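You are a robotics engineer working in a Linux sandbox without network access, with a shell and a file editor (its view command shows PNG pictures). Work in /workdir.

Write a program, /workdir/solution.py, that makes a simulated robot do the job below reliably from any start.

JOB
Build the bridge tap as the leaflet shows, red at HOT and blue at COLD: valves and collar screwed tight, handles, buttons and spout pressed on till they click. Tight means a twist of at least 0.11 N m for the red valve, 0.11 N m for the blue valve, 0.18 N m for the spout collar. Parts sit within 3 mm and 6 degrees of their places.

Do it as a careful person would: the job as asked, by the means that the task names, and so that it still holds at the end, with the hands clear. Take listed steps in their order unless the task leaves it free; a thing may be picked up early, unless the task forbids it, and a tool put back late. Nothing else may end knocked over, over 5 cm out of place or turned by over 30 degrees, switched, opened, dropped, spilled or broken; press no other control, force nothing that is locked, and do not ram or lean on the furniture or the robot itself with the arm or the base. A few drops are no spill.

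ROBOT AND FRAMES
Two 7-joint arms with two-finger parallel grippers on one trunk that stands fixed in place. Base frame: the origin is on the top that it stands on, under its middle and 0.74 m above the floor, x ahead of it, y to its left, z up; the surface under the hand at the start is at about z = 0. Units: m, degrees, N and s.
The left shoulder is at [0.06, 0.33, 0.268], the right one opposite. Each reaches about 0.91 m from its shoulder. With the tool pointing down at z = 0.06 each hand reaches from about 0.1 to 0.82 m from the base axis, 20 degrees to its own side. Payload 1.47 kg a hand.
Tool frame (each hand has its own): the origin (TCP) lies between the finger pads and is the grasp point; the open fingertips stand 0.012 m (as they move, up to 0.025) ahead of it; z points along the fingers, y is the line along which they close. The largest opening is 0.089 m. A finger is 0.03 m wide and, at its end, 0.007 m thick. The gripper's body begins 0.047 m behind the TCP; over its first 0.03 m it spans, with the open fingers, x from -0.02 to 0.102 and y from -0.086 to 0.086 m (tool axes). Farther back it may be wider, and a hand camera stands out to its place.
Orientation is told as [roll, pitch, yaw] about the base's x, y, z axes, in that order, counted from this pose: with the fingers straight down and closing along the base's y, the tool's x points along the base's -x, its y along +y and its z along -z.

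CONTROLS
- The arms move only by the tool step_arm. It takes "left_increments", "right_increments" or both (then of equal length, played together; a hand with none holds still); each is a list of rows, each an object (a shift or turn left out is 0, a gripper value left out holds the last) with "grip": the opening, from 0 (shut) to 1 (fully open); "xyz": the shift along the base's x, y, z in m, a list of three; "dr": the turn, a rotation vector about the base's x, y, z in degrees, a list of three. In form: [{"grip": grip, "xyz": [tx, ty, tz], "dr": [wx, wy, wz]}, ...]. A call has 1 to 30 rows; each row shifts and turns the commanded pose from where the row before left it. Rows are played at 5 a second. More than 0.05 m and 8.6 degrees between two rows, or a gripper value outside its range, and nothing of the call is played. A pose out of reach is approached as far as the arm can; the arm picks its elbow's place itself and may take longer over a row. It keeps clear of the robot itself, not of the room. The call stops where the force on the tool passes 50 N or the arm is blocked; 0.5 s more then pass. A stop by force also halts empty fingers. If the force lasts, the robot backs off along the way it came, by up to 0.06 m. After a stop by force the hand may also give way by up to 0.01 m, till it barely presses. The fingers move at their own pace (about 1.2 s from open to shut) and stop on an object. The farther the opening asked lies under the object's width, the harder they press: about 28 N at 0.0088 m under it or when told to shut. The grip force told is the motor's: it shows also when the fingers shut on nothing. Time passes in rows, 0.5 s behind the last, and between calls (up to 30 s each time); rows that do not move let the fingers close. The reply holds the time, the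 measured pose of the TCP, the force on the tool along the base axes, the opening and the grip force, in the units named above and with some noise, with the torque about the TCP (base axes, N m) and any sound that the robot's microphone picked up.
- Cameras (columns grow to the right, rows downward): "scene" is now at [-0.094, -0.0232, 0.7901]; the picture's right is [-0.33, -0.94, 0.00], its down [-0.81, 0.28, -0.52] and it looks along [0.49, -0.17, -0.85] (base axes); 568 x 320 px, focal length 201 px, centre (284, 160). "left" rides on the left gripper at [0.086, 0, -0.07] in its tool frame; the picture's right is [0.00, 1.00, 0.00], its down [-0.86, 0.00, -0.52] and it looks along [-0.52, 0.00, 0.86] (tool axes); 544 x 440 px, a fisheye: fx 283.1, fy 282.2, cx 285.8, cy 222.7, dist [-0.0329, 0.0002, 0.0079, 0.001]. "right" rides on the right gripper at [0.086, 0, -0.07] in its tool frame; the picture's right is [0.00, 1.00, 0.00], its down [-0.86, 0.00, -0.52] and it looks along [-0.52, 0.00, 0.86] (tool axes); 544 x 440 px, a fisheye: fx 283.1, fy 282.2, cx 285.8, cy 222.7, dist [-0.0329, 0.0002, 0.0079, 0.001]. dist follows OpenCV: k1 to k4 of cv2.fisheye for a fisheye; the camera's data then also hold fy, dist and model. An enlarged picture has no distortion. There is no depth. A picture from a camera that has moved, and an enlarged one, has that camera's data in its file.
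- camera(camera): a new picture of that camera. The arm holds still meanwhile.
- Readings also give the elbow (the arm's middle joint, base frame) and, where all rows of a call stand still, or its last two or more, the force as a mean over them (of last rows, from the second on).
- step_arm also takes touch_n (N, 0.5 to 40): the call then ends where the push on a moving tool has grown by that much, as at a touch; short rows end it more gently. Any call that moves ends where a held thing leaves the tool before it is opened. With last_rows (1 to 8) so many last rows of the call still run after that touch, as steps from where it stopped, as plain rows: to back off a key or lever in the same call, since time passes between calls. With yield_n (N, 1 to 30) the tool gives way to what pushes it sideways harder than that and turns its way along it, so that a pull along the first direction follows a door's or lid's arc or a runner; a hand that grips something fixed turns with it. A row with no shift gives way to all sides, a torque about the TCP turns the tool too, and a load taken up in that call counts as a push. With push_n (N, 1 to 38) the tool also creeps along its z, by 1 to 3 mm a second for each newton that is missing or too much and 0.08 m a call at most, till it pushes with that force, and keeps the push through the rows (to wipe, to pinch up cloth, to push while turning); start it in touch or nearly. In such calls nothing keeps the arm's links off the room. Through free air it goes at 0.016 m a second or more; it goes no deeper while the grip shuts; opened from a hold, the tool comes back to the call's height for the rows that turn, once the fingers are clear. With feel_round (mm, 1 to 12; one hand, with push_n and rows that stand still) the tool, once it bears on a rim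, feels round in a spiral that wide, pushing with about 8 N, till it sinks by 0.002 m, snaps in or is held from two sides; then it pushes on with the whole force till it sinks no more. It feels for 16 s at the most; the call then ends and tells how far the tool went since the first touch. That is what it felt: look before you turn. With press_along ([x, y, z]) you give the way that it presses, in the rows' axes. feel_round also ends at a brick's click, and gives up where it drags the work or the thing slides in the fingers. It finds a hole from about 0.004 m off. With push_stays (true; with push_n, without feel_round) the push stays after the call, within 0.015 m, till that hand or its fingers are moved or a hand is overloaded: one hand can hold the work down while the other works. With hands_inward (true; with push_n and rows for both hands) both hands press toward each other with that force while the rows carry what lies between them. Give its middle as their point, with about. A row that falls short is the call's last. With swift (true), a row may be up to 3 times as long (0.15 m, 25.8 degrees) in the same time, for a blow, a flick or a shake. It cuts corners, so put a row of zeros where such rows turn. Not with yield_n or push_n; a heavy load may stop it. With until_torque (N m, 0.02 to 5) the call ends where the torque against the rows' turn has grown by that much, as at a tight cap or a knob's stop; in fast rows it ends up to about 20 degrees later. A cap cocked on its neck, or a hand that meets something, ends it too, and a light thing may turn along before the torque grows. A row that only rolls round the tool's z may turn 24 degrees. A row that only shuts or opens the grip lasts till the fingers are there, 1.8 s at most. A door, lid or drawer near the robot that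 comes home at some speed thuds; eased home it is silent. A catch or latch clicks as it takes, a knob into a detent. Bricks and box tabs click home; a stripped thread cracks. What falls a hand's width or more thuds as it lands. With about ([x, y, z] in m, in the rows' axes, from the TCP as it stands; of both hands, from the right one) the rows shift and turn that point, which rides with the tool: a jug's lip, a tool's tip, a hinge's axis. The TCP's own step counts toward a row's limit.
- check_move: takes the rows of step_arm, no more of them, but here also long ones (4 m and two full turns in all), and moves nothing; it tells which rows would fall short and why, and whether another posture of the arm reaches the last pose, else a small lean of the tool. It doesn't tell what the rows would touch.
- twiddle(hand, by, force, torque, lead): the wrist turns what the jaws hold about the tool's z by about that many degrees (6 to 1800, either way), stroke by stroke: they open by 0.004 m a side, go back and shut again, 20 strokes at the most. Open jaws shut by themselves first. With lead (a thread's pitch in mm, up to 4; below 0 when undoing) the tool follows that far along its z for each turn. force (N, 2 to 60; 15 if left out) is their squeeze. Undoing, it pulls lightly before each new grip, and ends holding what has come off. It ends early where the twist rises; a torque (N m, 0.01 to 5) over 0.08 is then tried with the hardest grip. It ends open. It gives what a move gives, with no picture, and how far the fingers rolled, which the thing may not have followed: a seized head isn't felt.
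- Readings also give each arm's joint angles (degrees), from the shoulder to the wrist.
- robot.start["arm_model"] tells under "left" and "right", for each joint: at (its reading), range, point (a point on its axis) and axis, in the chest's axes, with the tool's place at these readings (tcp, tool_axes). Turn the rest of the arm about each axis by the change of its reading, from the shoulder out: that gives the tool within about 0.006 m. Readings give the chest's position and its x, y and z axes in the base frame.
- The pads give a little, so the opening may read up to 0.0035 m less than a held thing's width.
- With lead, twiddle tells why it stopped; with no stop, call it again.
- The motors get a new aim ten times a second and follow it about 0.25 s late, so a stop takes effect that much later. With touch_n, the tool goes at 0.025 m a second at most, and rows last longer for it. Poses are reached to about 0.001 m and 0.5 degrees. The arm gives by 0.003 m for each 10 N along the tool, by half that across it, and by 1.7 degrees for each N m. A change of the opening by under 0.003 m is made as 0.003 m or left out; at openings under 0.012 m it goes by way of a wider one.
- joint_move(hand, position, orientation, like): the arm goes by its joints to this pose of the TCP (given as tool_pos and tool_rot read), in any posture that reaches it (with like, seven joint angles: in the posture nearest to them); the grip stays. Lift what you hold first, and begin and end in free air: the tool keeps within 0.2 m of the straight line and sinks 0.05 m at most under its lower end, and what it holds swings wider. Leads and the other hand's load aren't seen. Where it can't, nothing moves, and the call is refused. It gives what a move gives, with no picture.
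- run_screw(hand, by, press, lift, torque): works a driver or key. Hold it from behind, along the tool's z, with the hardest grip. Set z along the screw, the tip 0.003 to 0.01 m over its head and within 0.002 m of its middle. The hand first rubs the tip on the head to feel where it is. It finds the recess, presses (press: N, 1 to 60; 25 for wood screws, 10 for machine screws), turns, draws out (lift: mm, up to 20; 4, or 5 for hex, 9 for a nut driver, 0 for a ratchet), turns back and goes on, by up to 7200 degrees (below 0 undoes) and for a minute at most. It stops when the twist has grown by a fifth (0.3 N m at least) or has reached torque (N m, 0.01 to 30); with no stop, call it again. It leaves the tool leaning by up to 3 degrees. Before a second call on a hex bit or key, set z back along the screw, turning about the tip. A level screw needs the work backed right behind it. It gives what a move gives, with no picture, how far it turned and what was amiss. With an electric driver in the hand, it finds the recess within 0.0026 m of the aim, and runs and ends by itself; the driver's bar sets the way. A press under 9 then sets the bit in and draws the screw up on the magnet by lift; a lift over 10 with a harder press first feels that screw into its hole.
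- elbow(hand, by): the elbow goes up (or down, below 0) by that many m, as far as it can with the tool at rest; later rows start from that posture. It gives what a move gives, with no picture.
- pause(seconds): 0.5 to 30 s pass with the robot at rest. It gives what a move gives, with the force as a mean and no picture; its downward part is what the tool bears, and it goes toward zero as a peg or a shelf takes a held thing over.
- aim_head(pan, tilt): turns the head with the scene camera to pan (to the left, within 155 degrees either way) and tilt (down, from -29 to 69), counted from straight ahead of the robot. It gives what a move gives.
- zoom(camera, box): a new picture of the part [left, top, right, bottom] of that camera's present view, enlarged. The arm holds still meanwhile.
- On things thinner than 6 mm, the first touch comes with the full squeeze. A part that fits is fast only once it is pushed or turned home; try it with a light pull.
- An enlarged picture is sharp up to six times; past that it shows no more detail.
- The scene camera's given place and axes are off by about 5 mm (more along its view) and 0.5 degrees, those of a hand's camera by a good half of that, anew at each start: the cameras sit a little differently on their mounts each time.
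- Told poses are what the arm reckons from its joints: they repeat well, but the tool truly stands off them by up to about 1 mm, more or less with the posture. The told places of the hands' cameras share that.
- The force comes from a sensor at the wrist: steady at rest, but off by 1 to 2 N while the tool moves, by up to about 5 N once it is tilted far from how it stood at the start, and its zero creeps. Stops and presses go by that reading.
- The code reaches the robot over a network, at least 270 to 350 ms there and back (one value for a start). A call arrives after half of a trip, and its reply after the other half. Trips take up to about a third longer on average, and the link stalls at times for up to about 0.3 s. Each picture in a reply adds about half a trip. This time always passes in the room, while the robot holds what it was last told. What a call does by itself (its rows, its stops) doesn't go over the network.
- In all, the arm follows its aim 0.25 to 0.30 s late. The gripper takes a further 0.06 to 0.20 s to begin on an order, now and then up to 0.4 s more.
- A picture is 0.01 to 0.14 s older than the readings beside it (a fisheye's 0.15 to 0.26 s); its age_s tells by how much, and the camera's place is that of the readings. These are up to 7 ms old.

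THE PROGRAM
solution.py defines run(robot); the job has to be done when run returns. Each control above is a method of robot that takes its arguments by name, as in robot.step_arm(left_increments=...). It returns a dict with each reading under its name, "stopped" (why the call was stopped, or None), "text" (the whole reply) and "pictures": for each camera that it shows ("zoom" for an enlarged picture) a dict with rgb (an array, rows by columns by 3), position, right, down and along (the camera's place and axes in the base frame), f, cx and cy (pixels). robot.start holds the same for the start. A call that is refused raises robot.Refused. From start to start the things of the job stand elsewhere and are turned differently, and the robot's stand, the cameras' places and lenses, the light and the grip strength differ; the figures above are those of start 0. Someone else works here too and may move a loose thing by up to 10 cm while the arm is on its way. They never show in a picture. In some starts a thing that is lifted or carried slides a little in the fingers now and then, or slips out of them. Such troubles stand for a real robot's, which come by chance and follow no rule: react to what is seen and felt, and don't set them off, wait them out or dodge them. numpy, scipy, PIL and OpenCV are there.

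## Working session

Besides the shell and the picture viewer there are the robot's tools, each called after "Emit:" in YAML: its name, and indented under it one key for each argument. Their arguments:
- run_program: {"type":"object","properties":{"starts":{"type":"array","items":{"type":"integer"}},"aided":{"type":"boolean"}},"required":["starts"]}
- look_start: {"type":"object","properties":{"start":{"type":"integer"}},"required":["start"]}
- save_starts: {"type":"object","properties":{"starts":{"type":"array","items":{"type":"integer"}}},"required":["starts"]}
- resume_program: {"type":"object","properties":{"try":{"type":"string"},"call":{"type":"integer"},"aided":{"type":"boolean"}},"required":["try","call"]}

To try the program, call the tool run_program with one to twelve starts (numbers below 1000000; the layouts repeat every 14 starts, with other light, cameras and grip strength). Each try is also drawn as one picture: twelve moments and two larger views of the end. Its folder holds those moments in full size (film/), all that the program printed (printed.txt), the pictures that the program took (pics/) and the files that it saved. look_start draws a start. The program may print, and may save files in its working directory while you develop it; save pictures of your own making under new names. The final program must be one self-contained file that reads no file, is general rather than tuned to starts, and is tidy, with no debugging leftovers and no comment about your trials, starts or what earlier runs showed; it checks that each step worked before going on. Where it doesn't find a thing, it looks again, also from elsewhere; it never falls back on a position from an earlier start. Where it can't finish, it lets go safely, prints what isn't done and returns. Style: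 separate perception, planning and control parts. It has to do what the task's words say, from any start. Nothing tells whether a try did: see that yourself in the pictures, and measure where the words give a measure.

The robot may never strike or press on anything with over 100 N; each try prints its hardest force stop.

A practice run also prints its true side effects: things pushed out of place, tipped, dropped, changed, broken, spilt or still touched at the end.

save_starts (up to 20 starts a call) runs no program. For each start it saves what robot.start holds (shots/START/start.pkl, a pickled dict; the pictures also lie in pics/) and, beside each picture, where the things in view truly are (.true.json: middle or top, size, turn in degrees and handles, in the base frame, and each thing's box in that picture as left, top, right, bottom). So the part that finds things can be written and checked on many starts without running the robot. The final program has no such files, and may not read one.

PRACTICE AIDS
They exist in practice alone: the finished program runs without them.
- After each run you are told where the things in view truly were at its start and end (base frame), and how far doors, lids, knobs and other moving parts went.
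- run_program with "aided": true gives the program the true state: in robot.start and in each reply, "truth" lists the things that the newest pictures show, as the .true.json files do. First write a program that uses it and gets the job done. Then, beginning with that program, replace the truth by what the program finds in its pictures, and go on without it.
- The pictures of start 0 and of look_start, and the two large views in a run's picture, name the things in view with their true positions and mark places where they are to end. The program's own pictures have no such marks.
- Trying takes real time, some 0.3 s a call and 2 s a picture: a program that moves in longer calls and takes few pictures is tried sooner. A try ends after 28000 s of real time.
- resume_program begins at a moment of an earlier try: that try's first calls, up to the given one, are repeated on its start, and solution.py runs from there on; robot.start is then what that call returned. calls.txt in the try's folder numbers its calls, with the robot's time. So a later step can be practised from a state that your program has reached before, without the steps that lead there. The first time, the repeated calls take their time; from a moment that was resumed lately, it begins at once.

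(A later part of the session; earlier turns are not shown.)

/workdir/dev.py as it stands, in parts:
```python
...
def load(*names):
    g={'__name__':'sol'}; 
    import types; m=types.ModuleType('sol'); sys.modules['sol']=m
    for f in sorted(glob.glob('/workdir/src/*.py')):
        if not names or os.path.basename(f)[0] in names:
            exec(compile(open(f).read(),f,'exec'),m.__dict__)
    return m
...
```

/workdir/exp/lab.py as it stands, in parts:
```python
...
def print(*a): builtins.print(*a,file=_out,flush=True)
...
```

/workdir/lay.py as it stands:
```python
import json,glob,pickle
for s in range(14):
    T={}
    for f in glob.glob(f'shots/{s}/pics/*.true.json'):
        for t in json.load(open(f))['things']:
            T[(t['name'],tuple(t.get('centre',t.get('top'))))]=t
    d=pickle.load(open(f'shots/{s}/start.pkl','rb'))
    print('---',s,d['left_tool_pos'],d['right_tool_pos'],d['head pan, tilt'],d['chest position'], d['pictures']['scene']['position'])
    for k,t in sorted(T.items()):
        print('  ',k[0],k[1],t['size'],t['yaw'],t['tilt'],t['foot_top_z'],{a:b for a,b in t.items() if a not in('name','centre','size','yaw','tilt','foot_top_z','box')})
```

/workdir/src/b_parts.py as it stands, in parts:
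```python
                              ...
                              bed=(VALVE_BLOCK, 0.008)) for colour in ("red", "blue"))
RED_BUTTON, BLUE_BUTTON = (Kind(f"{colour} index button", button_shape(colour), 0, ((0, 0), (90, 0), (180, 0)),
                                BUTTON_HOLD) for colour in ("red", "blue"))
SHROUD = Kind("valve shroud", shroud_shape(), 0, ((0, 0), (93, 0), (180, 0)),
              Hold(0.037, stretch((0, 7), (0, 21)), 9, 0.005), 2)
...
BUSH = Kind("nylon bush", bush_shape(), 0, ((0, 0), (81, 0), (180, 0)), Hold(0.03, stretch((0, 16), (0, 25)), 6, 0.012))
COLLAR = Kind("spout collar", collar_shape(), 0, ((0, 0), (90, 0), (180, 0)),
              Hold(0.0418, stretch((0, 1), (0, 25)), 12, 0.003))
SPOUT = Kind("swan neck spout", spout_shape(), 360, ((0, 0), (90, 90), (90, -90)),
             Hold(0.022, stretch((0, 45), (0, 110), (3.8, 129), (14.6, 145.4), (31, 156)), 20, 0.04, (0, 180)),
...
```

View /workdir/runs/020_start29/film.png

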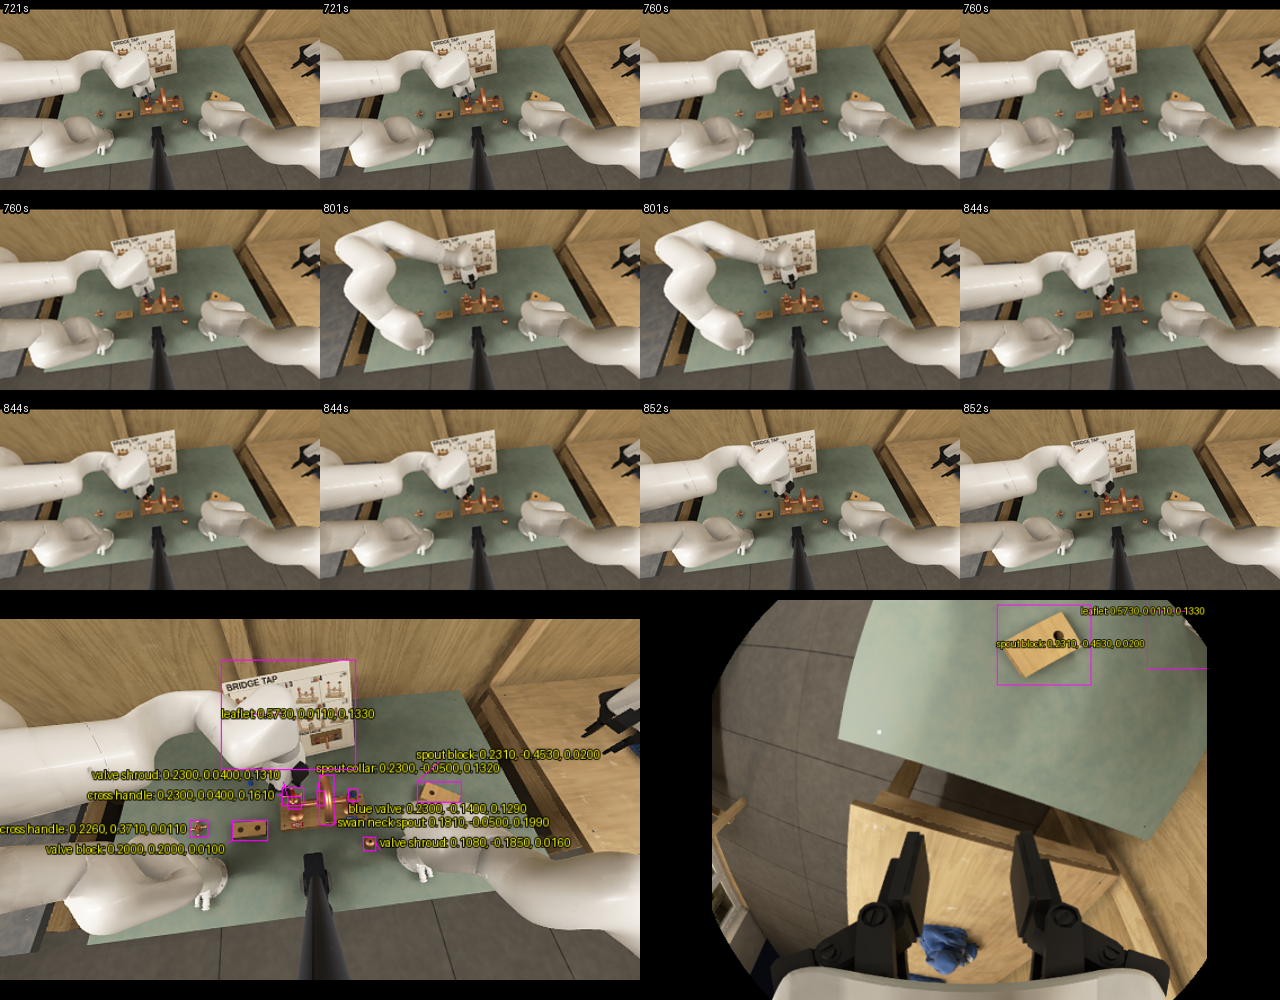

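```bash
cd /workdir && cat exp/e5.py exp/e6.py exp/e7.py exp/e8.py | cut -c1-260; python3 lay.py 2>&1 | awk '/^---/{print; next} {printf "%s | ", $0; } /^---/{print ""}' | sed -e 's/\[[^]]*\]//g; s/{}//g; s/  */ /g; s/index button/btn/g; s/swan neck //g; s/cross //g; s/valve shroud/shroud/g; s/spout collar/collar/g; s/nylon //g' | tail -11
```

```text
def plan(L,v,hands,seats,height=0.035):
    best=(np.inf,)
    for h in hands:
        gap=v.kind.hold.width+PLAY; sp=L.space(h,gap,[v]); P=picks(sp,v)[:36]
        if not P: continue
        Q,c=sp.postures(approach([v.place@G for _,G in P]),h.joints); c=c+[p[0] for p in P]
        for i in np.argsort(c)[:4]:
            if c[i]>=best[0]: break
            Q2,c2=sp.postures(approach([s@P[i][1] for s in seats],height),Q[i])
            if c[i]+c2.min()<best[0]: best=(c[i]+c2.min(),h,P[i][1],Q[i])
    print('plan',v.kind.name,best[0],best[1].side,'\n',best[2]); return best[1:]
def pick(L,v,hands,seats,squeeze=0.0,height=0.035):
    h,G,q=plan(L,v,hands,seats,height); g=v.place@G; h.grip(v.kind.hold.width+PLAY)
    L.travel(h,q,raised(g,HOVER)); h.play([{}]); L.shot(h,'pre',v.middle,0.045)
    L.show(h,'down',h.glide(g,0.015,touch_n=10))
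    L.show(h,'grip',h.grip(squeeze)); G=inverse(v.place)@h.tool
    L.shot(h,'held',v.middle,0.045)
    L.show(h,'lift',h.glide(raised(g,HOVER)))
    L.shot(h,'lifted',apply(h.tool,(0,0,0.01)),0.045)
    L.things.remove(v); return h,G
def bring(L,h,v,G,seats,height=0.035):
    ch=approach([s@G for s in seats],height)
    Q,c=L.space(h,v.kind.hold.width+PLAY).postures(ch,h.joints); i=c.argmin(); print('bring',np.isfinite(c).sum(),c[i])
    L.travel(h,Q[i],ch[i][0],load=cover_of(v.kind.shape,inverse(G))); h.play([{}]); L.show(h,'above'); return ch[i][-1],seats[i]
def put_valve(L,kind,side,hands):
    v=L.get(kind); seat=L.tap.place@pose((0,side*0.09,0.115)); seats=[raised(seat,-0.009)@turned(UP,a) for a in range(0,360,15)]
    h,G=pick(L,v,hands,seats); g,s=bring(L,h,v,G,seats)
    P=lambda: apply(h.tool@inverse(G),(0,0,0.02))
    L.shot(h,'above',P(),0.05)
    L.show(h,'near',h.glide(raised(g,0.012)))
    L.shot(h,'near',P(),0.05)
    L.show(h,'in',h.glide(g,0.002,touch_n=4))
    L.shot(h,'in',P(),0.05)
    L.show(h,'open',h.grip(0.04))
    L.shot(h,'open',P(),0.05)
    L.show(h,'back',h.glide(raised(h.tool,0.06)))
    L.shot(h,'back',seat[:3,3]+UP*0.02,0.05)
    v.place=s; L.things.append(v)
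def run(robot):
    L=Lab(robot); l,r=L.H['left'],L.H['right']
    L.park(r)
    put_valve(L,RED_VALVE,1,[l])
    put_valve(L,BLUE_VALVE,-1,[l])
def watch2(L,h,P,az,els,dists,tag,rad):
    ch=[]
    for el in els:
      for d in dists:
        for da in (0,-10,10,-20,20):
            a=-(level(az+da)*np.cos(np.radians(el))+UP*np.sin(np.radians(el)))
            for roll in (0,180,90,-90):
                ch.append([pose(np.array(P)-a*d,axes_from(a,np.cross(UP,a)))@turned(UP,roll)@inverse(MOUNT)])
    ch=np.array(ch); ch=ch[L.space(h).hand_clearance(ch[:,0])>0.02]
    try: L.go(h,ch)
    except (AssertionError,Trouble,ValueError) as e: print('fail',tag,az,e); return
    L.shot(h,tag,P,rad)
def run(robot):
    L=Lab(robot); l,r=L.H['left'],L.H['right']
    L.park(r)
    for az,el in ((0,(35,)),(60,(15,25)),(120,(10,20)),(170,(10,25)),(30,(55,))): watch2(L,l,(0,0,0.09),az,el,(0.28,0.35),'pole',0.12)
    for az,el in ((100,(10,20)),(150,(25,)),(130,(50,))): watch2(L,l,(0.57,0.05,0.13),az,el,(0.45,0.55),'leaflet',0.26)
    for az,el in ((0,(50,)),(90,(60,))): watch2(L,l,(0.2,0.2,0.02),az,el,(0.2,0.25),'vblock',0.075)
    for az,el in ((120,(40,)),(0,(50,))): watch2(L,l,(0.371,-0.097,0.016),az,el,(0.2,0.25),'shroud',0.03)
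    L.park(l)
    for az,el in ((-35,(5,15)),(30,(15,25)),(145,(10,25)),(-120,(20,30)),(-35,(60,))): watch2(L,r,(0.219,-0.471,0.09),az,el,(0.28,0.35),'spout',0.11)
    for az,el in ((-90,(30,)),(180,(50,)),(-140,(65,))): watch2(L,r,(0.535,-0.325,0.013),az,el,(0.18,0.22),'bush',0.03)
    for az,el in ((-90,(30,45)),(0,(50,)),(180,(45,60))): watch2(L,r,(0.23,-0.05,0.09),az,el,(0.28,0.35),'tap',0.15)
    for g in (0.0888,0.045):
        r.grip(g); L.link.call('pause',seconds=0.5); L.shot(r,'fingers',apply(r.tool,(0,0,0)),0.06)
def truth(r,name): return [(t['centre'],t['yaw'],t['tilt'],t['foot_top_z']) for t in r.get('truth',[]) if isinstance(t,dict) and t['name']==name]
def peek(L,h,name):
    r=L.link.call('camera',camera=h.side); T=r['truth']; T=T['things'] if isinstance(T,dict) else T
    print('   truth',[(t['centre'],t['yaw'],t['tilt'],t['foot_top_z']) for t in T if t['name']==name])
def exact(L,h,goal,n=2):
    for k in range(n): h.glide(goal)
    print('   off',np.round(difference(goal,h.tool)*[1e3,1e3,1e3,57,57,57],2))
def run(robot):
    L=Lab(robot); l,r=L.H['left'],L.H['right']; h=l
    red,blue=L.get(RED_VALVE),L.get(BLUE_VALVE)
    red.place=pose((0.23,0.04,0.101),spin(UP,-46)); blue.place=pose((0.23,-0.14,0.101),spin(UP,-75))
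    for v in (red,blue):
        g=L.go(h,approach([v.place@grasp(0.0215,0.024,a) for a in range(0,360,60)]),without=[v])[-1]
        exact(L,h,raised(g,HOVER),1); L.shot(h,'pre',v.middle,0.04)
        L.show(h,'down',h.glide(g,0.015,touch_n=6)); exact(L,h,g,1)
        if v is red:
            L.show(h,'grip',h.grip(0.02))
            for k in range(4):
                R=L.link.call('twiddle',hand='left',by=360,force=15,torque=0.13,lead=1.5); L.show(h,'tw',R); print(R['text'][:300]); peek(L,h,v.kind.name)
            L.shot(h,'post',v.middle,0.04)
        else:
            R=L.link.call('twiddle',hand='left',by=1800,force=15,torque=0.13,lead=1.5); L.show(h,'tw',R); print(R['text'][:300]); peek(L,h,v.kind.name)
        h.grip(0.04); h.glide(raised(h.tool,0.06))
exec(open('/workdir/exp/e7.py').read().split('def run')[0])
def run(robot):
    L=Lab(robot); l,r=L.H['left'],L.H['right']; h=l
    red,blue=L.get(RED_VALVE),L.get(BLUE_VALVE)
    red.place=pose((0.23,0.04,0.095),spin(UP,-41)); blue.place=pose((0.23,-0.14,0.096),spin(UP,15))
    g=blue.place@grasp(0.0225,0.024,60); print(g)
    h.glide(raised(g,0.05)); h.glide(g,touch_n=5); exact(L,h,g,1); L.show(h,'grip',h.grip(0)); 
    t=time.time(); R=L.link.call('pause',seconds=1); L.show(h,'zero'); print(time.time()-t)
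    t=time.time(); R=h.play([{'dr':[0,0,-5],'xyz':[0,0,-0.002*5/360]}]*28,until_torque=0.08); L.show(h,'turn',R); print(time.time()-t)
    for k in range(40):
        R=h.play([{'dr':[0,0,-(1 if k<10 else 2)]},{},{},{}]); print(k,R['left_tool_rot'][2],R['left_moment'],R['left_contact_force'],R['left_finger_gap'],R['left_grasp_force'],[v for a,v in R.items() if 'sound' in a or 'hear' in a],R['stopped'] or '')
        if k%8==0: peek(L,h,'blue valve')
    print(R['text'])
 blue btn (0.213, -0.066, 0.008) 149.0 0 | blue valve (0.141, -0.056, 0.012) 37.0 90 | handle (0.028, -0.208, 0.011) 84.0 0 | handle (0.171, 0.032, 0.011) 55.0 0 | leaflet (0.575, -0.031, 0.133) -28.0 0 | bush (0.421, -0.445, 0.013) -55.0 0 | red btn (0.314, -0.072, 0.008) -61.0 0 | red valve (0.223, -0.179, 0.012) 111.0 90 | collar (0.52, -0.412, 0.013) -120.0 0 | spout (0.618, -0.562, 0.092) 23.0 2 | valve block (0.133, -0.108, 0.01) -32.0 0 | shroud (0.39, -0.142, 0.016) -138.0 0 | shroud (0.599, -0.341, 0.016) 57.0 0 | --- 4 
 blue btn (0.305, 0.136, 0.008) -6.0 0 | blue valve (0.264, 0.226, 0.012) -2.0 90 | handle (0.191, 0.393, 0.011) -107.0 0 | handle (0.282, 0.297, 0.011) -61.0 0 | leaflet (0.54, -0.07, 0.133) -87.0 0 | bush (0.147, -0.098, 0.013) -77.0 0 | red btn (0.309, 0.017, 0.008) -170.0 0 | red valve (0.12, 0.173, 0.012) -142.0 90 | collar (0.298, -0.271, 0.013) -148.0 0 | spout (0.361, -0.427, 0.092) -27.0 2 | valve block (0.2, 0.2, 0.01) -90.0 0 | shroud (0.159, -0.151, 0.016) 4.0 0 | shroud (0.178, -0.378, 0.016) -108.0 0 | --- 5 
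 blue btn (0.406, 0.072, 0.008) -68.0 0 | blue valve (0.127, 0.092, 0.012) 116.0 90 | handle (0.095, 0.207, 0.011) 19.0 0 | handle (0.457, 0.145, 0.011) 69.0 0 | leaflet (0.548, -0.243, 0.133) -93.0 0 | bush (0.389, -0.366, 0.013) 46.0 0 | red btn (0.28, 0.078, 0.008) -87.0 0 | red valve (0.212, 0.037, 0.041) -95.0 0 | spout block (0.27, -0.558, 0.02) -21.0 0 | collar (0.292, -0.344, 0.013) -136.0 0 | spout (0.262, -0.579, 0.092) -21.0 2 | valve block (0.214, 0.065, 0.01) -95.0 0 | shroud (0.006, -0.539, 0.016) -163.0 0 | shroud (0.056, -0.176, 0.016) 7.0 0 | --- 6 
 blue btn (0.353, 0.233, 0.008) -3.0 0 | blue valve (0.053, 0.221, 0.012) -68.0 90 | handle (0.209, 0.378, 0.011) 112.0 0 | handle (0.35, 0.389, 0.011) 128.0 0 | leaflet (0.502, 0.052, 0.133) -87.0 0 | bush (0.253, -0.468, 0.013) 16.0 0 | red btn (0.322, 0.192, 0.008) 164.0 0 | red valve (0.08, 0.135, 0.012) 32.0 90 | spout block (0.371, -0.377, 0.02) 37.0 0 | collar (0.323, -0.227, 0.013) 165.0 0 | spout (0.384, -0.395, 0.092) 37.0 2 | shroud (0.207, -0.257, 0.016) -38.0 0 | shroud (0.351, -0.069, 0.016) 45.0 0 | --- 7 
 blue btn (0.313, -0.022, 0.008) 179.0 0 | blue valve (0.146, -0.001, 0.012) -18.0 90 | handle (0.171, 0.145, 0.011) 37.0 0 | handle (0.278, 0.1, 0.011) -9.0 0 | leaflet (0.487, -0.167, 0.133) -84.0 0 | bush (0.38, -0.43, 0.013) -54.0 0 | red btn (0.275, -0.01, 0.008) 16.0 0 | red valve (0.128, -0.072, 0.012) -173.0 90 | collar (0.292, -0.445, 0.013) -168.0 0 | spout (0.371, -0.635, 0.092) -3.0 2 | valve block (0.2, 0.0, 0.01) -90.0 0 | shroud (0.086, -0.458, 0.016) 165.0 0 | shroud (0.128, -0.615, 0.016) 63.0 0 | --- 8 
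 blue btn (0.116, -0.069, 0.008) 69.0 0 | blue valve (0.087, -0.152, 0.041) -36.0 0 | handle (0.013, -0.197, 0.011) -112.0 0 | handle (0.137, 0.053, 0.011) 90.0 0 | leaflet (0.549, -0.021, 0.133) -59.0 0 | bush (0.367, -0.61, 0.013) 139.0 0 | red btn (0.308, -0.02, 0.008) 40.0 0 | red valve (0.186, -0.214, 0.012) 123.0 90 | spout block (0.71, -0.437, 0.02) 83.0 0 | collar (0.444, -0.483, 0.013) -122.0 0 | spout (0.732, -0.44, 0.092) 83.0 2 | shroud (0.469, -0.286, 0.016) 77.0 0 | shroud (0.563, -0.299, 0.016) -111.0 0 | --- 9 
 blue btn (0.313, -0.004, 0.008) -74.0 0 | blue valve (0.218, 0.003, 0.012) 15.0 90 | handle (0.221, 0.141, 0.011) -136.0 0 | handle (0.371, 0.081, 0.011) 64.0 0 | leaflet (0.57, -0.216, 0.133) -109.0 0 | bush (0.117, -0.629, 0.013) 83.0 0 | red btn (0.32, -0.152, 0.008) -61.0 0 | red valve (0.161, -0.067, 0.014) -154.0 90 | spout block (0.372, -0.603, 0.02) -34.0 0 | collar (0.183, -0.48, 0.013) 55.0 0 | spout (0.359, -0.621, 0.092) -34.0 2 | valve block (0.18, -0.017, 0.01) -66.0 0 | shroud (0.09, -0.718, 0.016) 24.0 0 | shroud (0.421, -0.497, 0.016) 9.0 0 | --- 10 
 blue btn (0.354, 0.252, 0.008) -123.0 0 | blue valve (0.275, 0.291, 0.012) 28.0 90 | handle (0.29, 0.396, 0.011) 110.0 0 | handle (0.407, 0.347, 0.011) 66.0 0 | leaflet (0.556, -0.026, 0.133) -101.0 0 | bush (0.155, -0.212, 0.013) -19.0 0 | red btn (0.141, 0.004, 0.008) 96.0 0 | red valve (0.141, 0.142, 0.012) -26.0 90 | collar (0.199, -0.324, 0.013) -38.0 0 | spout (0.356, -0.465, 0.092) 14.0 2 | valve block (0.259, 0.223, 0.01) -67.0 0 | shroud (0.161, -0.06, 0.016) 126.0 0 | shroud (0.346, -0.181, 0.016) -164.0 0 | --- 11 
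 blue btn (0.241, -0.096, 0.008) 171.0 0 | blue valve (0.118, -0.014, 0.012) -149.0 90 | handle (0.172, 0.173, 0.011) 58.0 0 | handle (0.376, 0.07, 0.011) -27.0 0 | leaflet (0.466, -0.224, 0.133) -84.0 0 | bush (0.181, -0.491, 0.013) 1.0 0 | red btn (0.305, -0.091, 0.008) 160.0 0 | red valve (0.105, -0.072, 0.012) -35.0 90 | spout block (0.256, -0.665, 0.02) 6.0 0 | collar (0.297, -0.407, 0.013) 65.0 0 | spout (0.259, -0.687, 0.092) 6.0 2 | valve block (0.2, 0.0, 0.01) -90.0 0 | shroud (0.089, -0.664, 0.016) 180.0 0 | shroud (0.308, -0.295, 0.016) -93.0 0 | --- 12 
 blue btn (0.279, 0.005, 0.008) -103.0 0 | blue valve (0.144, 0.047, 0.012) 167.0 90 | handle (0.153, 0.192, 0.011) -176.0 0 | handle (0.356, 0.119, 0.011) -104.0 0 | leaflet (0.559, -0.264, 0.133) -91.0 0 | bush (0.122, -0.593, 0.013) -84.0 0 | red btn (0.313, -0.226, 0.008) -17.0 0 | red valve (0.237, -0.079, 0.012) -110.0 90 | spout block (0.38, -0.611, 0.02) 23.0 0 | collar (0.377, -0.463, 0.013) -82.0 0 | spout (0.388, -0.631, 0.092) 23.0 2 | valve block (0.2, 0.0, 0.01) -90.0 0 | shroud (0.069, -0.529, 0.016) -103.0 0 | shroud (0.116, -0.194, 0.016) 114.0 0 | --- 13 
 blue btn (0.381, -0.056, 0.008) 143.0 0 | blue valve (0.128, 0.059, 0.012) 26.0 90 | handle (0.265, 0.201, 0.011) 29.0 0 | handle (0.343, 0.026, 0.011) -178.0 0 | leaflet (0.582, -0.257, 0.133) -91.0 0 | bush (0.065, -0.527, 0.013) -58.0 0 | red btn (0.331, -0.141, 0.008) 74.0 0 | red valve (0.115, -0.012, 0.012) 59.0 90 | spout block (0.321, -0.587, 0.02) 14.0 0 | collar (0.323, -0.398, 0.013) -106.0 0 | spout (0.326, -0.609, 0.092) 14.0 2 | valve block (0.184, 0.01, 0.01) -85.0 0 | shroud (0.323, -0.323, 0.016) -83.0 0 | shroud (0.385, -0.358, 0.016) -6.0 0 | 
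```

```bash
cd /workdir && grep -l "step" runs/*/out.txt; f=$(grep -l " step" runs/*/out.txt | head -1); grep -E "^(turn| step|open|grip|back)" $f | cut -c1-170 | tail -12; python3 -c "
import pickle
d=pickle.load(open('shots/1/start.pkl','rb')); print(d['arm_model']['left']['range'], list(d.keys()))"; grep -h -E "^[0-9]+ -?[0-9]" runs/01[23]_start29/out.txt | cut -c1-110 | sed -n '1,30p'
```

```text
runs/016_start29/out.txt
runs/018_start29/out.txt
runs/020_start29/out.txt
open 586.5 [0.2301, -0.0506, 0.1548] [0.2, 0.1, 80.2] [0.1, 0.1, 0.4] [-0.05, -0.01, -0.01] 0.0504 
back 589.8 [0.2296, -0.0497, 0.1544] [0.2, 0.1, -39.7] [0.0, 0.0, 0.6] [-0.02, -0.02, -0.01] 0.0504 
grip 592.0 [0.2295, -0.0501, 0.1544] [0.0, 0.2, -39.9] [-3.1, 0.0, 1.2] [0.0, -0.03, -0.04] 0.0408 
turn 595.6 [0.2299, -0.0506, 0.1535] [0.2, 0.3, 79.9] [-1.2, -3.2, 2.2] [-0.06, -0.15, 0.01] 0.0408 
open 597.3 [0.23, -0.0494, 0.1534] [-0.2, -0.1, 80.0] [0.0, 0.2, 0.5] [-0.06, -0.03, -0.01] 0.0499 
back 600.6 [0.2302, -0.0504, 0.1531] [0.0, 0.4, -39.9] [0.2, 0.1, 0.3] [-0.04, -0.01, 0.01] 0.0504 
grip 602.8 [0.23, -0.0505, 0.153] [0.0, 0.3, -40.1] [0.0, -0.2, 0.7] [-0.05, -0.02, 0.0] 0.0408 
turn 605.1 [0.2302, -0.0505, 0.1526] [0.1, 0.2, -160.4] [-0.6, 1.2, 0.5] [-0.1, -0.04, -0.64] 0.0413 stopped in row 8 (right hand): the torque grew by the amount asked; t
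 step 606.6 [0.2299, -0.0506, 0.1526] [0.1, 0.1, -163.0] [-1.0, -0.1, 0.8] [-0.04, 0.01, 0.1] 0.0408 
 step 607.6 [0.2291, -0.0504, 0.1526] [0.2, 0.0, -165.8] [-2.8, 0.1, 0.6] [-0.03, 0.03, 0.8] 0.0408 
open 609.1 [0.2299, -0.0506, 0.1527] [0.2, 0.0, -167.5] [0.1, 0.1, 0.5] [-0.04, 0.0, -0.01] 0.0499 
grip 626.5 [0.2387, -0.443, 0.1547] [-0.1, 2.1, -125.0] [0.0, 0.1, 0.6] [-0.07, -0.05, 0.0] 0.0221 
[[-175.0, 175.0], [-116.0, 118.0], [-175.0, 175.0], [-3.0, 181.0], [-175.0, 175.0], [-95.0, 178.0], [-175.0, 175.0]] ['stopped', 'text', 't', 'left_tool_pos', 'left_tool_rot', 'left_contact_force', 'left_moment', 'left_finger_gap', 'left_grasp_force', 'left_joint angles', 'left_elbow', 'right_tool_pos', 'right_tool_rot', 'right_contact_force', 'right_moment', 'right_finger_gap', 'right_grasp_force', 'right_joint angles', 'right_elbow', 'chest position', 'chest axes', 'head pan, tilt', 'pictures', 'arm_model']
0 2.6 [-0.04, 0.01, 0.12] [0.0, 0.3, 0.4] 0.024 28.0 [] 
1 1.6 [-0.01, 0.0, 0.09] [-0.1, 0.0, 0.5] 0.024 28.0 [] 
2 0.7 [0.0, -0.02, 0.13] [-0.4, -0.1, 0.3] 0.024 28.0 [] 
3 -0.4 [0.03, 0.04, 0.12] [0.0, -0.4, 0.1] 0.024 27.8 [] 
4 -1.4 [0.04, 0.0, 0.14] [-0.2, -0.4, 0.1] 0.024 28.2 [] 
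5 -2.5 [0.03, 0.02, 0.15] [-0.1, -0.4, 0.1] 0.024 28.4 [] 
6 -3.5 [0.02, -0.02, 0.16] [-0.3, -0.3, 0.6] 0.024 28.0 [] 
7 -4.5 [0.04, 0.02, 0.16] [0.0, -0.3, 0.4] 0.024 27.9 [] 
8 -5.5 [0.01, 0.02, 0.16] [0.1, -0.2, 0.4] 0.024 28.2 [] 
9 -6.3 [0.01, 0.02, 0.17] [0.1, -0.1, 0.4] 0.024 28.0 [] 
10 -8.4 [0.1, -0.05, 0.2] [-0.3, -0.6, 0.4] 0.024 27.9 [] 
11 -10.2 [0.03, 0.03, 0.19] [0.2, -0.3, 0.2] 0.024 27.9 [] 
12 -12.2 [0.03, 0.01, 0.21] [-0.2, -0.3, 0.6] 0.024 28.1 [] 
13 -14.6 [0.05, -0.01, 0.2] [-0.4, -0.5, 0.1] 0.024 28.0 [] 
14 -15.9 [-0.01, 0.05, 0.41] [0.1, -0.4, -0.1] 0.024 28.6 [] 
15 -17.5 [-0.03, -0.02, 0.7] [0.3, -0.8, 0.3] 0.0245 27.9 [] 
16 -19.4 [0.04, 0.0, 0.75] [0.0, -1.0, 0.3] 0.0247 27.8 [] 
17 -21.6 [0.01, -0.01, 0.57] [2.5, -1.1, 0.0] 0.0252 27.3 [] 
18 -23.6 [0.0, 0.02, 0.63] [-0.4, -0.2, 0.2] 0.0257 27.9 [] 
19 -25.4 [-0.02, -0.03, 0.62] [0.1, -1.2, 0.5] 0.0259 28.4 [] 
20 -27.6 [0.0, -0.06, 0.57] [-0.3, -1.1, 0.1] 0.0264 28.1 [] 
21 -29.9 [0.0, 0.02, 0.56] [0.2, -0.8, 0.3] 0.0269 27.5 [] 
22 -31.7 [0.02, 0.02, 0.55] [0.2, 0.0, 0.5] 0.0269 27.7 [] 
23 -33.8 [0.02, -0.02, 0.51] [-0.1, -0.7, 0.1] 0.0271 27.5 [] 
24 -35.8 [0.0, -0.02, 0.49] [-0.2, -0.7, 0.4] 0.0271 28.1 [] 
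25 -37.9 [-0.06, 0.06, 0.41] [2.4, -1.6, 0.2] 0.0276 28.0 [] 
26 -39.8 [-0.01, 0.0, 0.42] [0.2, -0.2, 0.3] 0.0276 28.1 [] 
27 -42.0 [0.0, 0.03, 0.41] [0.1, -0.4, 0.2] 0.0276 27.7 [] 
28 -44.0 [-0.06, 0.0, 0.38] [0.0, -0.1, 0.6] 0.0276 27.3 [] 
29 -46.0 [-0.02, 0.0, 0.36] [-0.1, -0.3, 0.6] 0.0276 28.0 [] 
```

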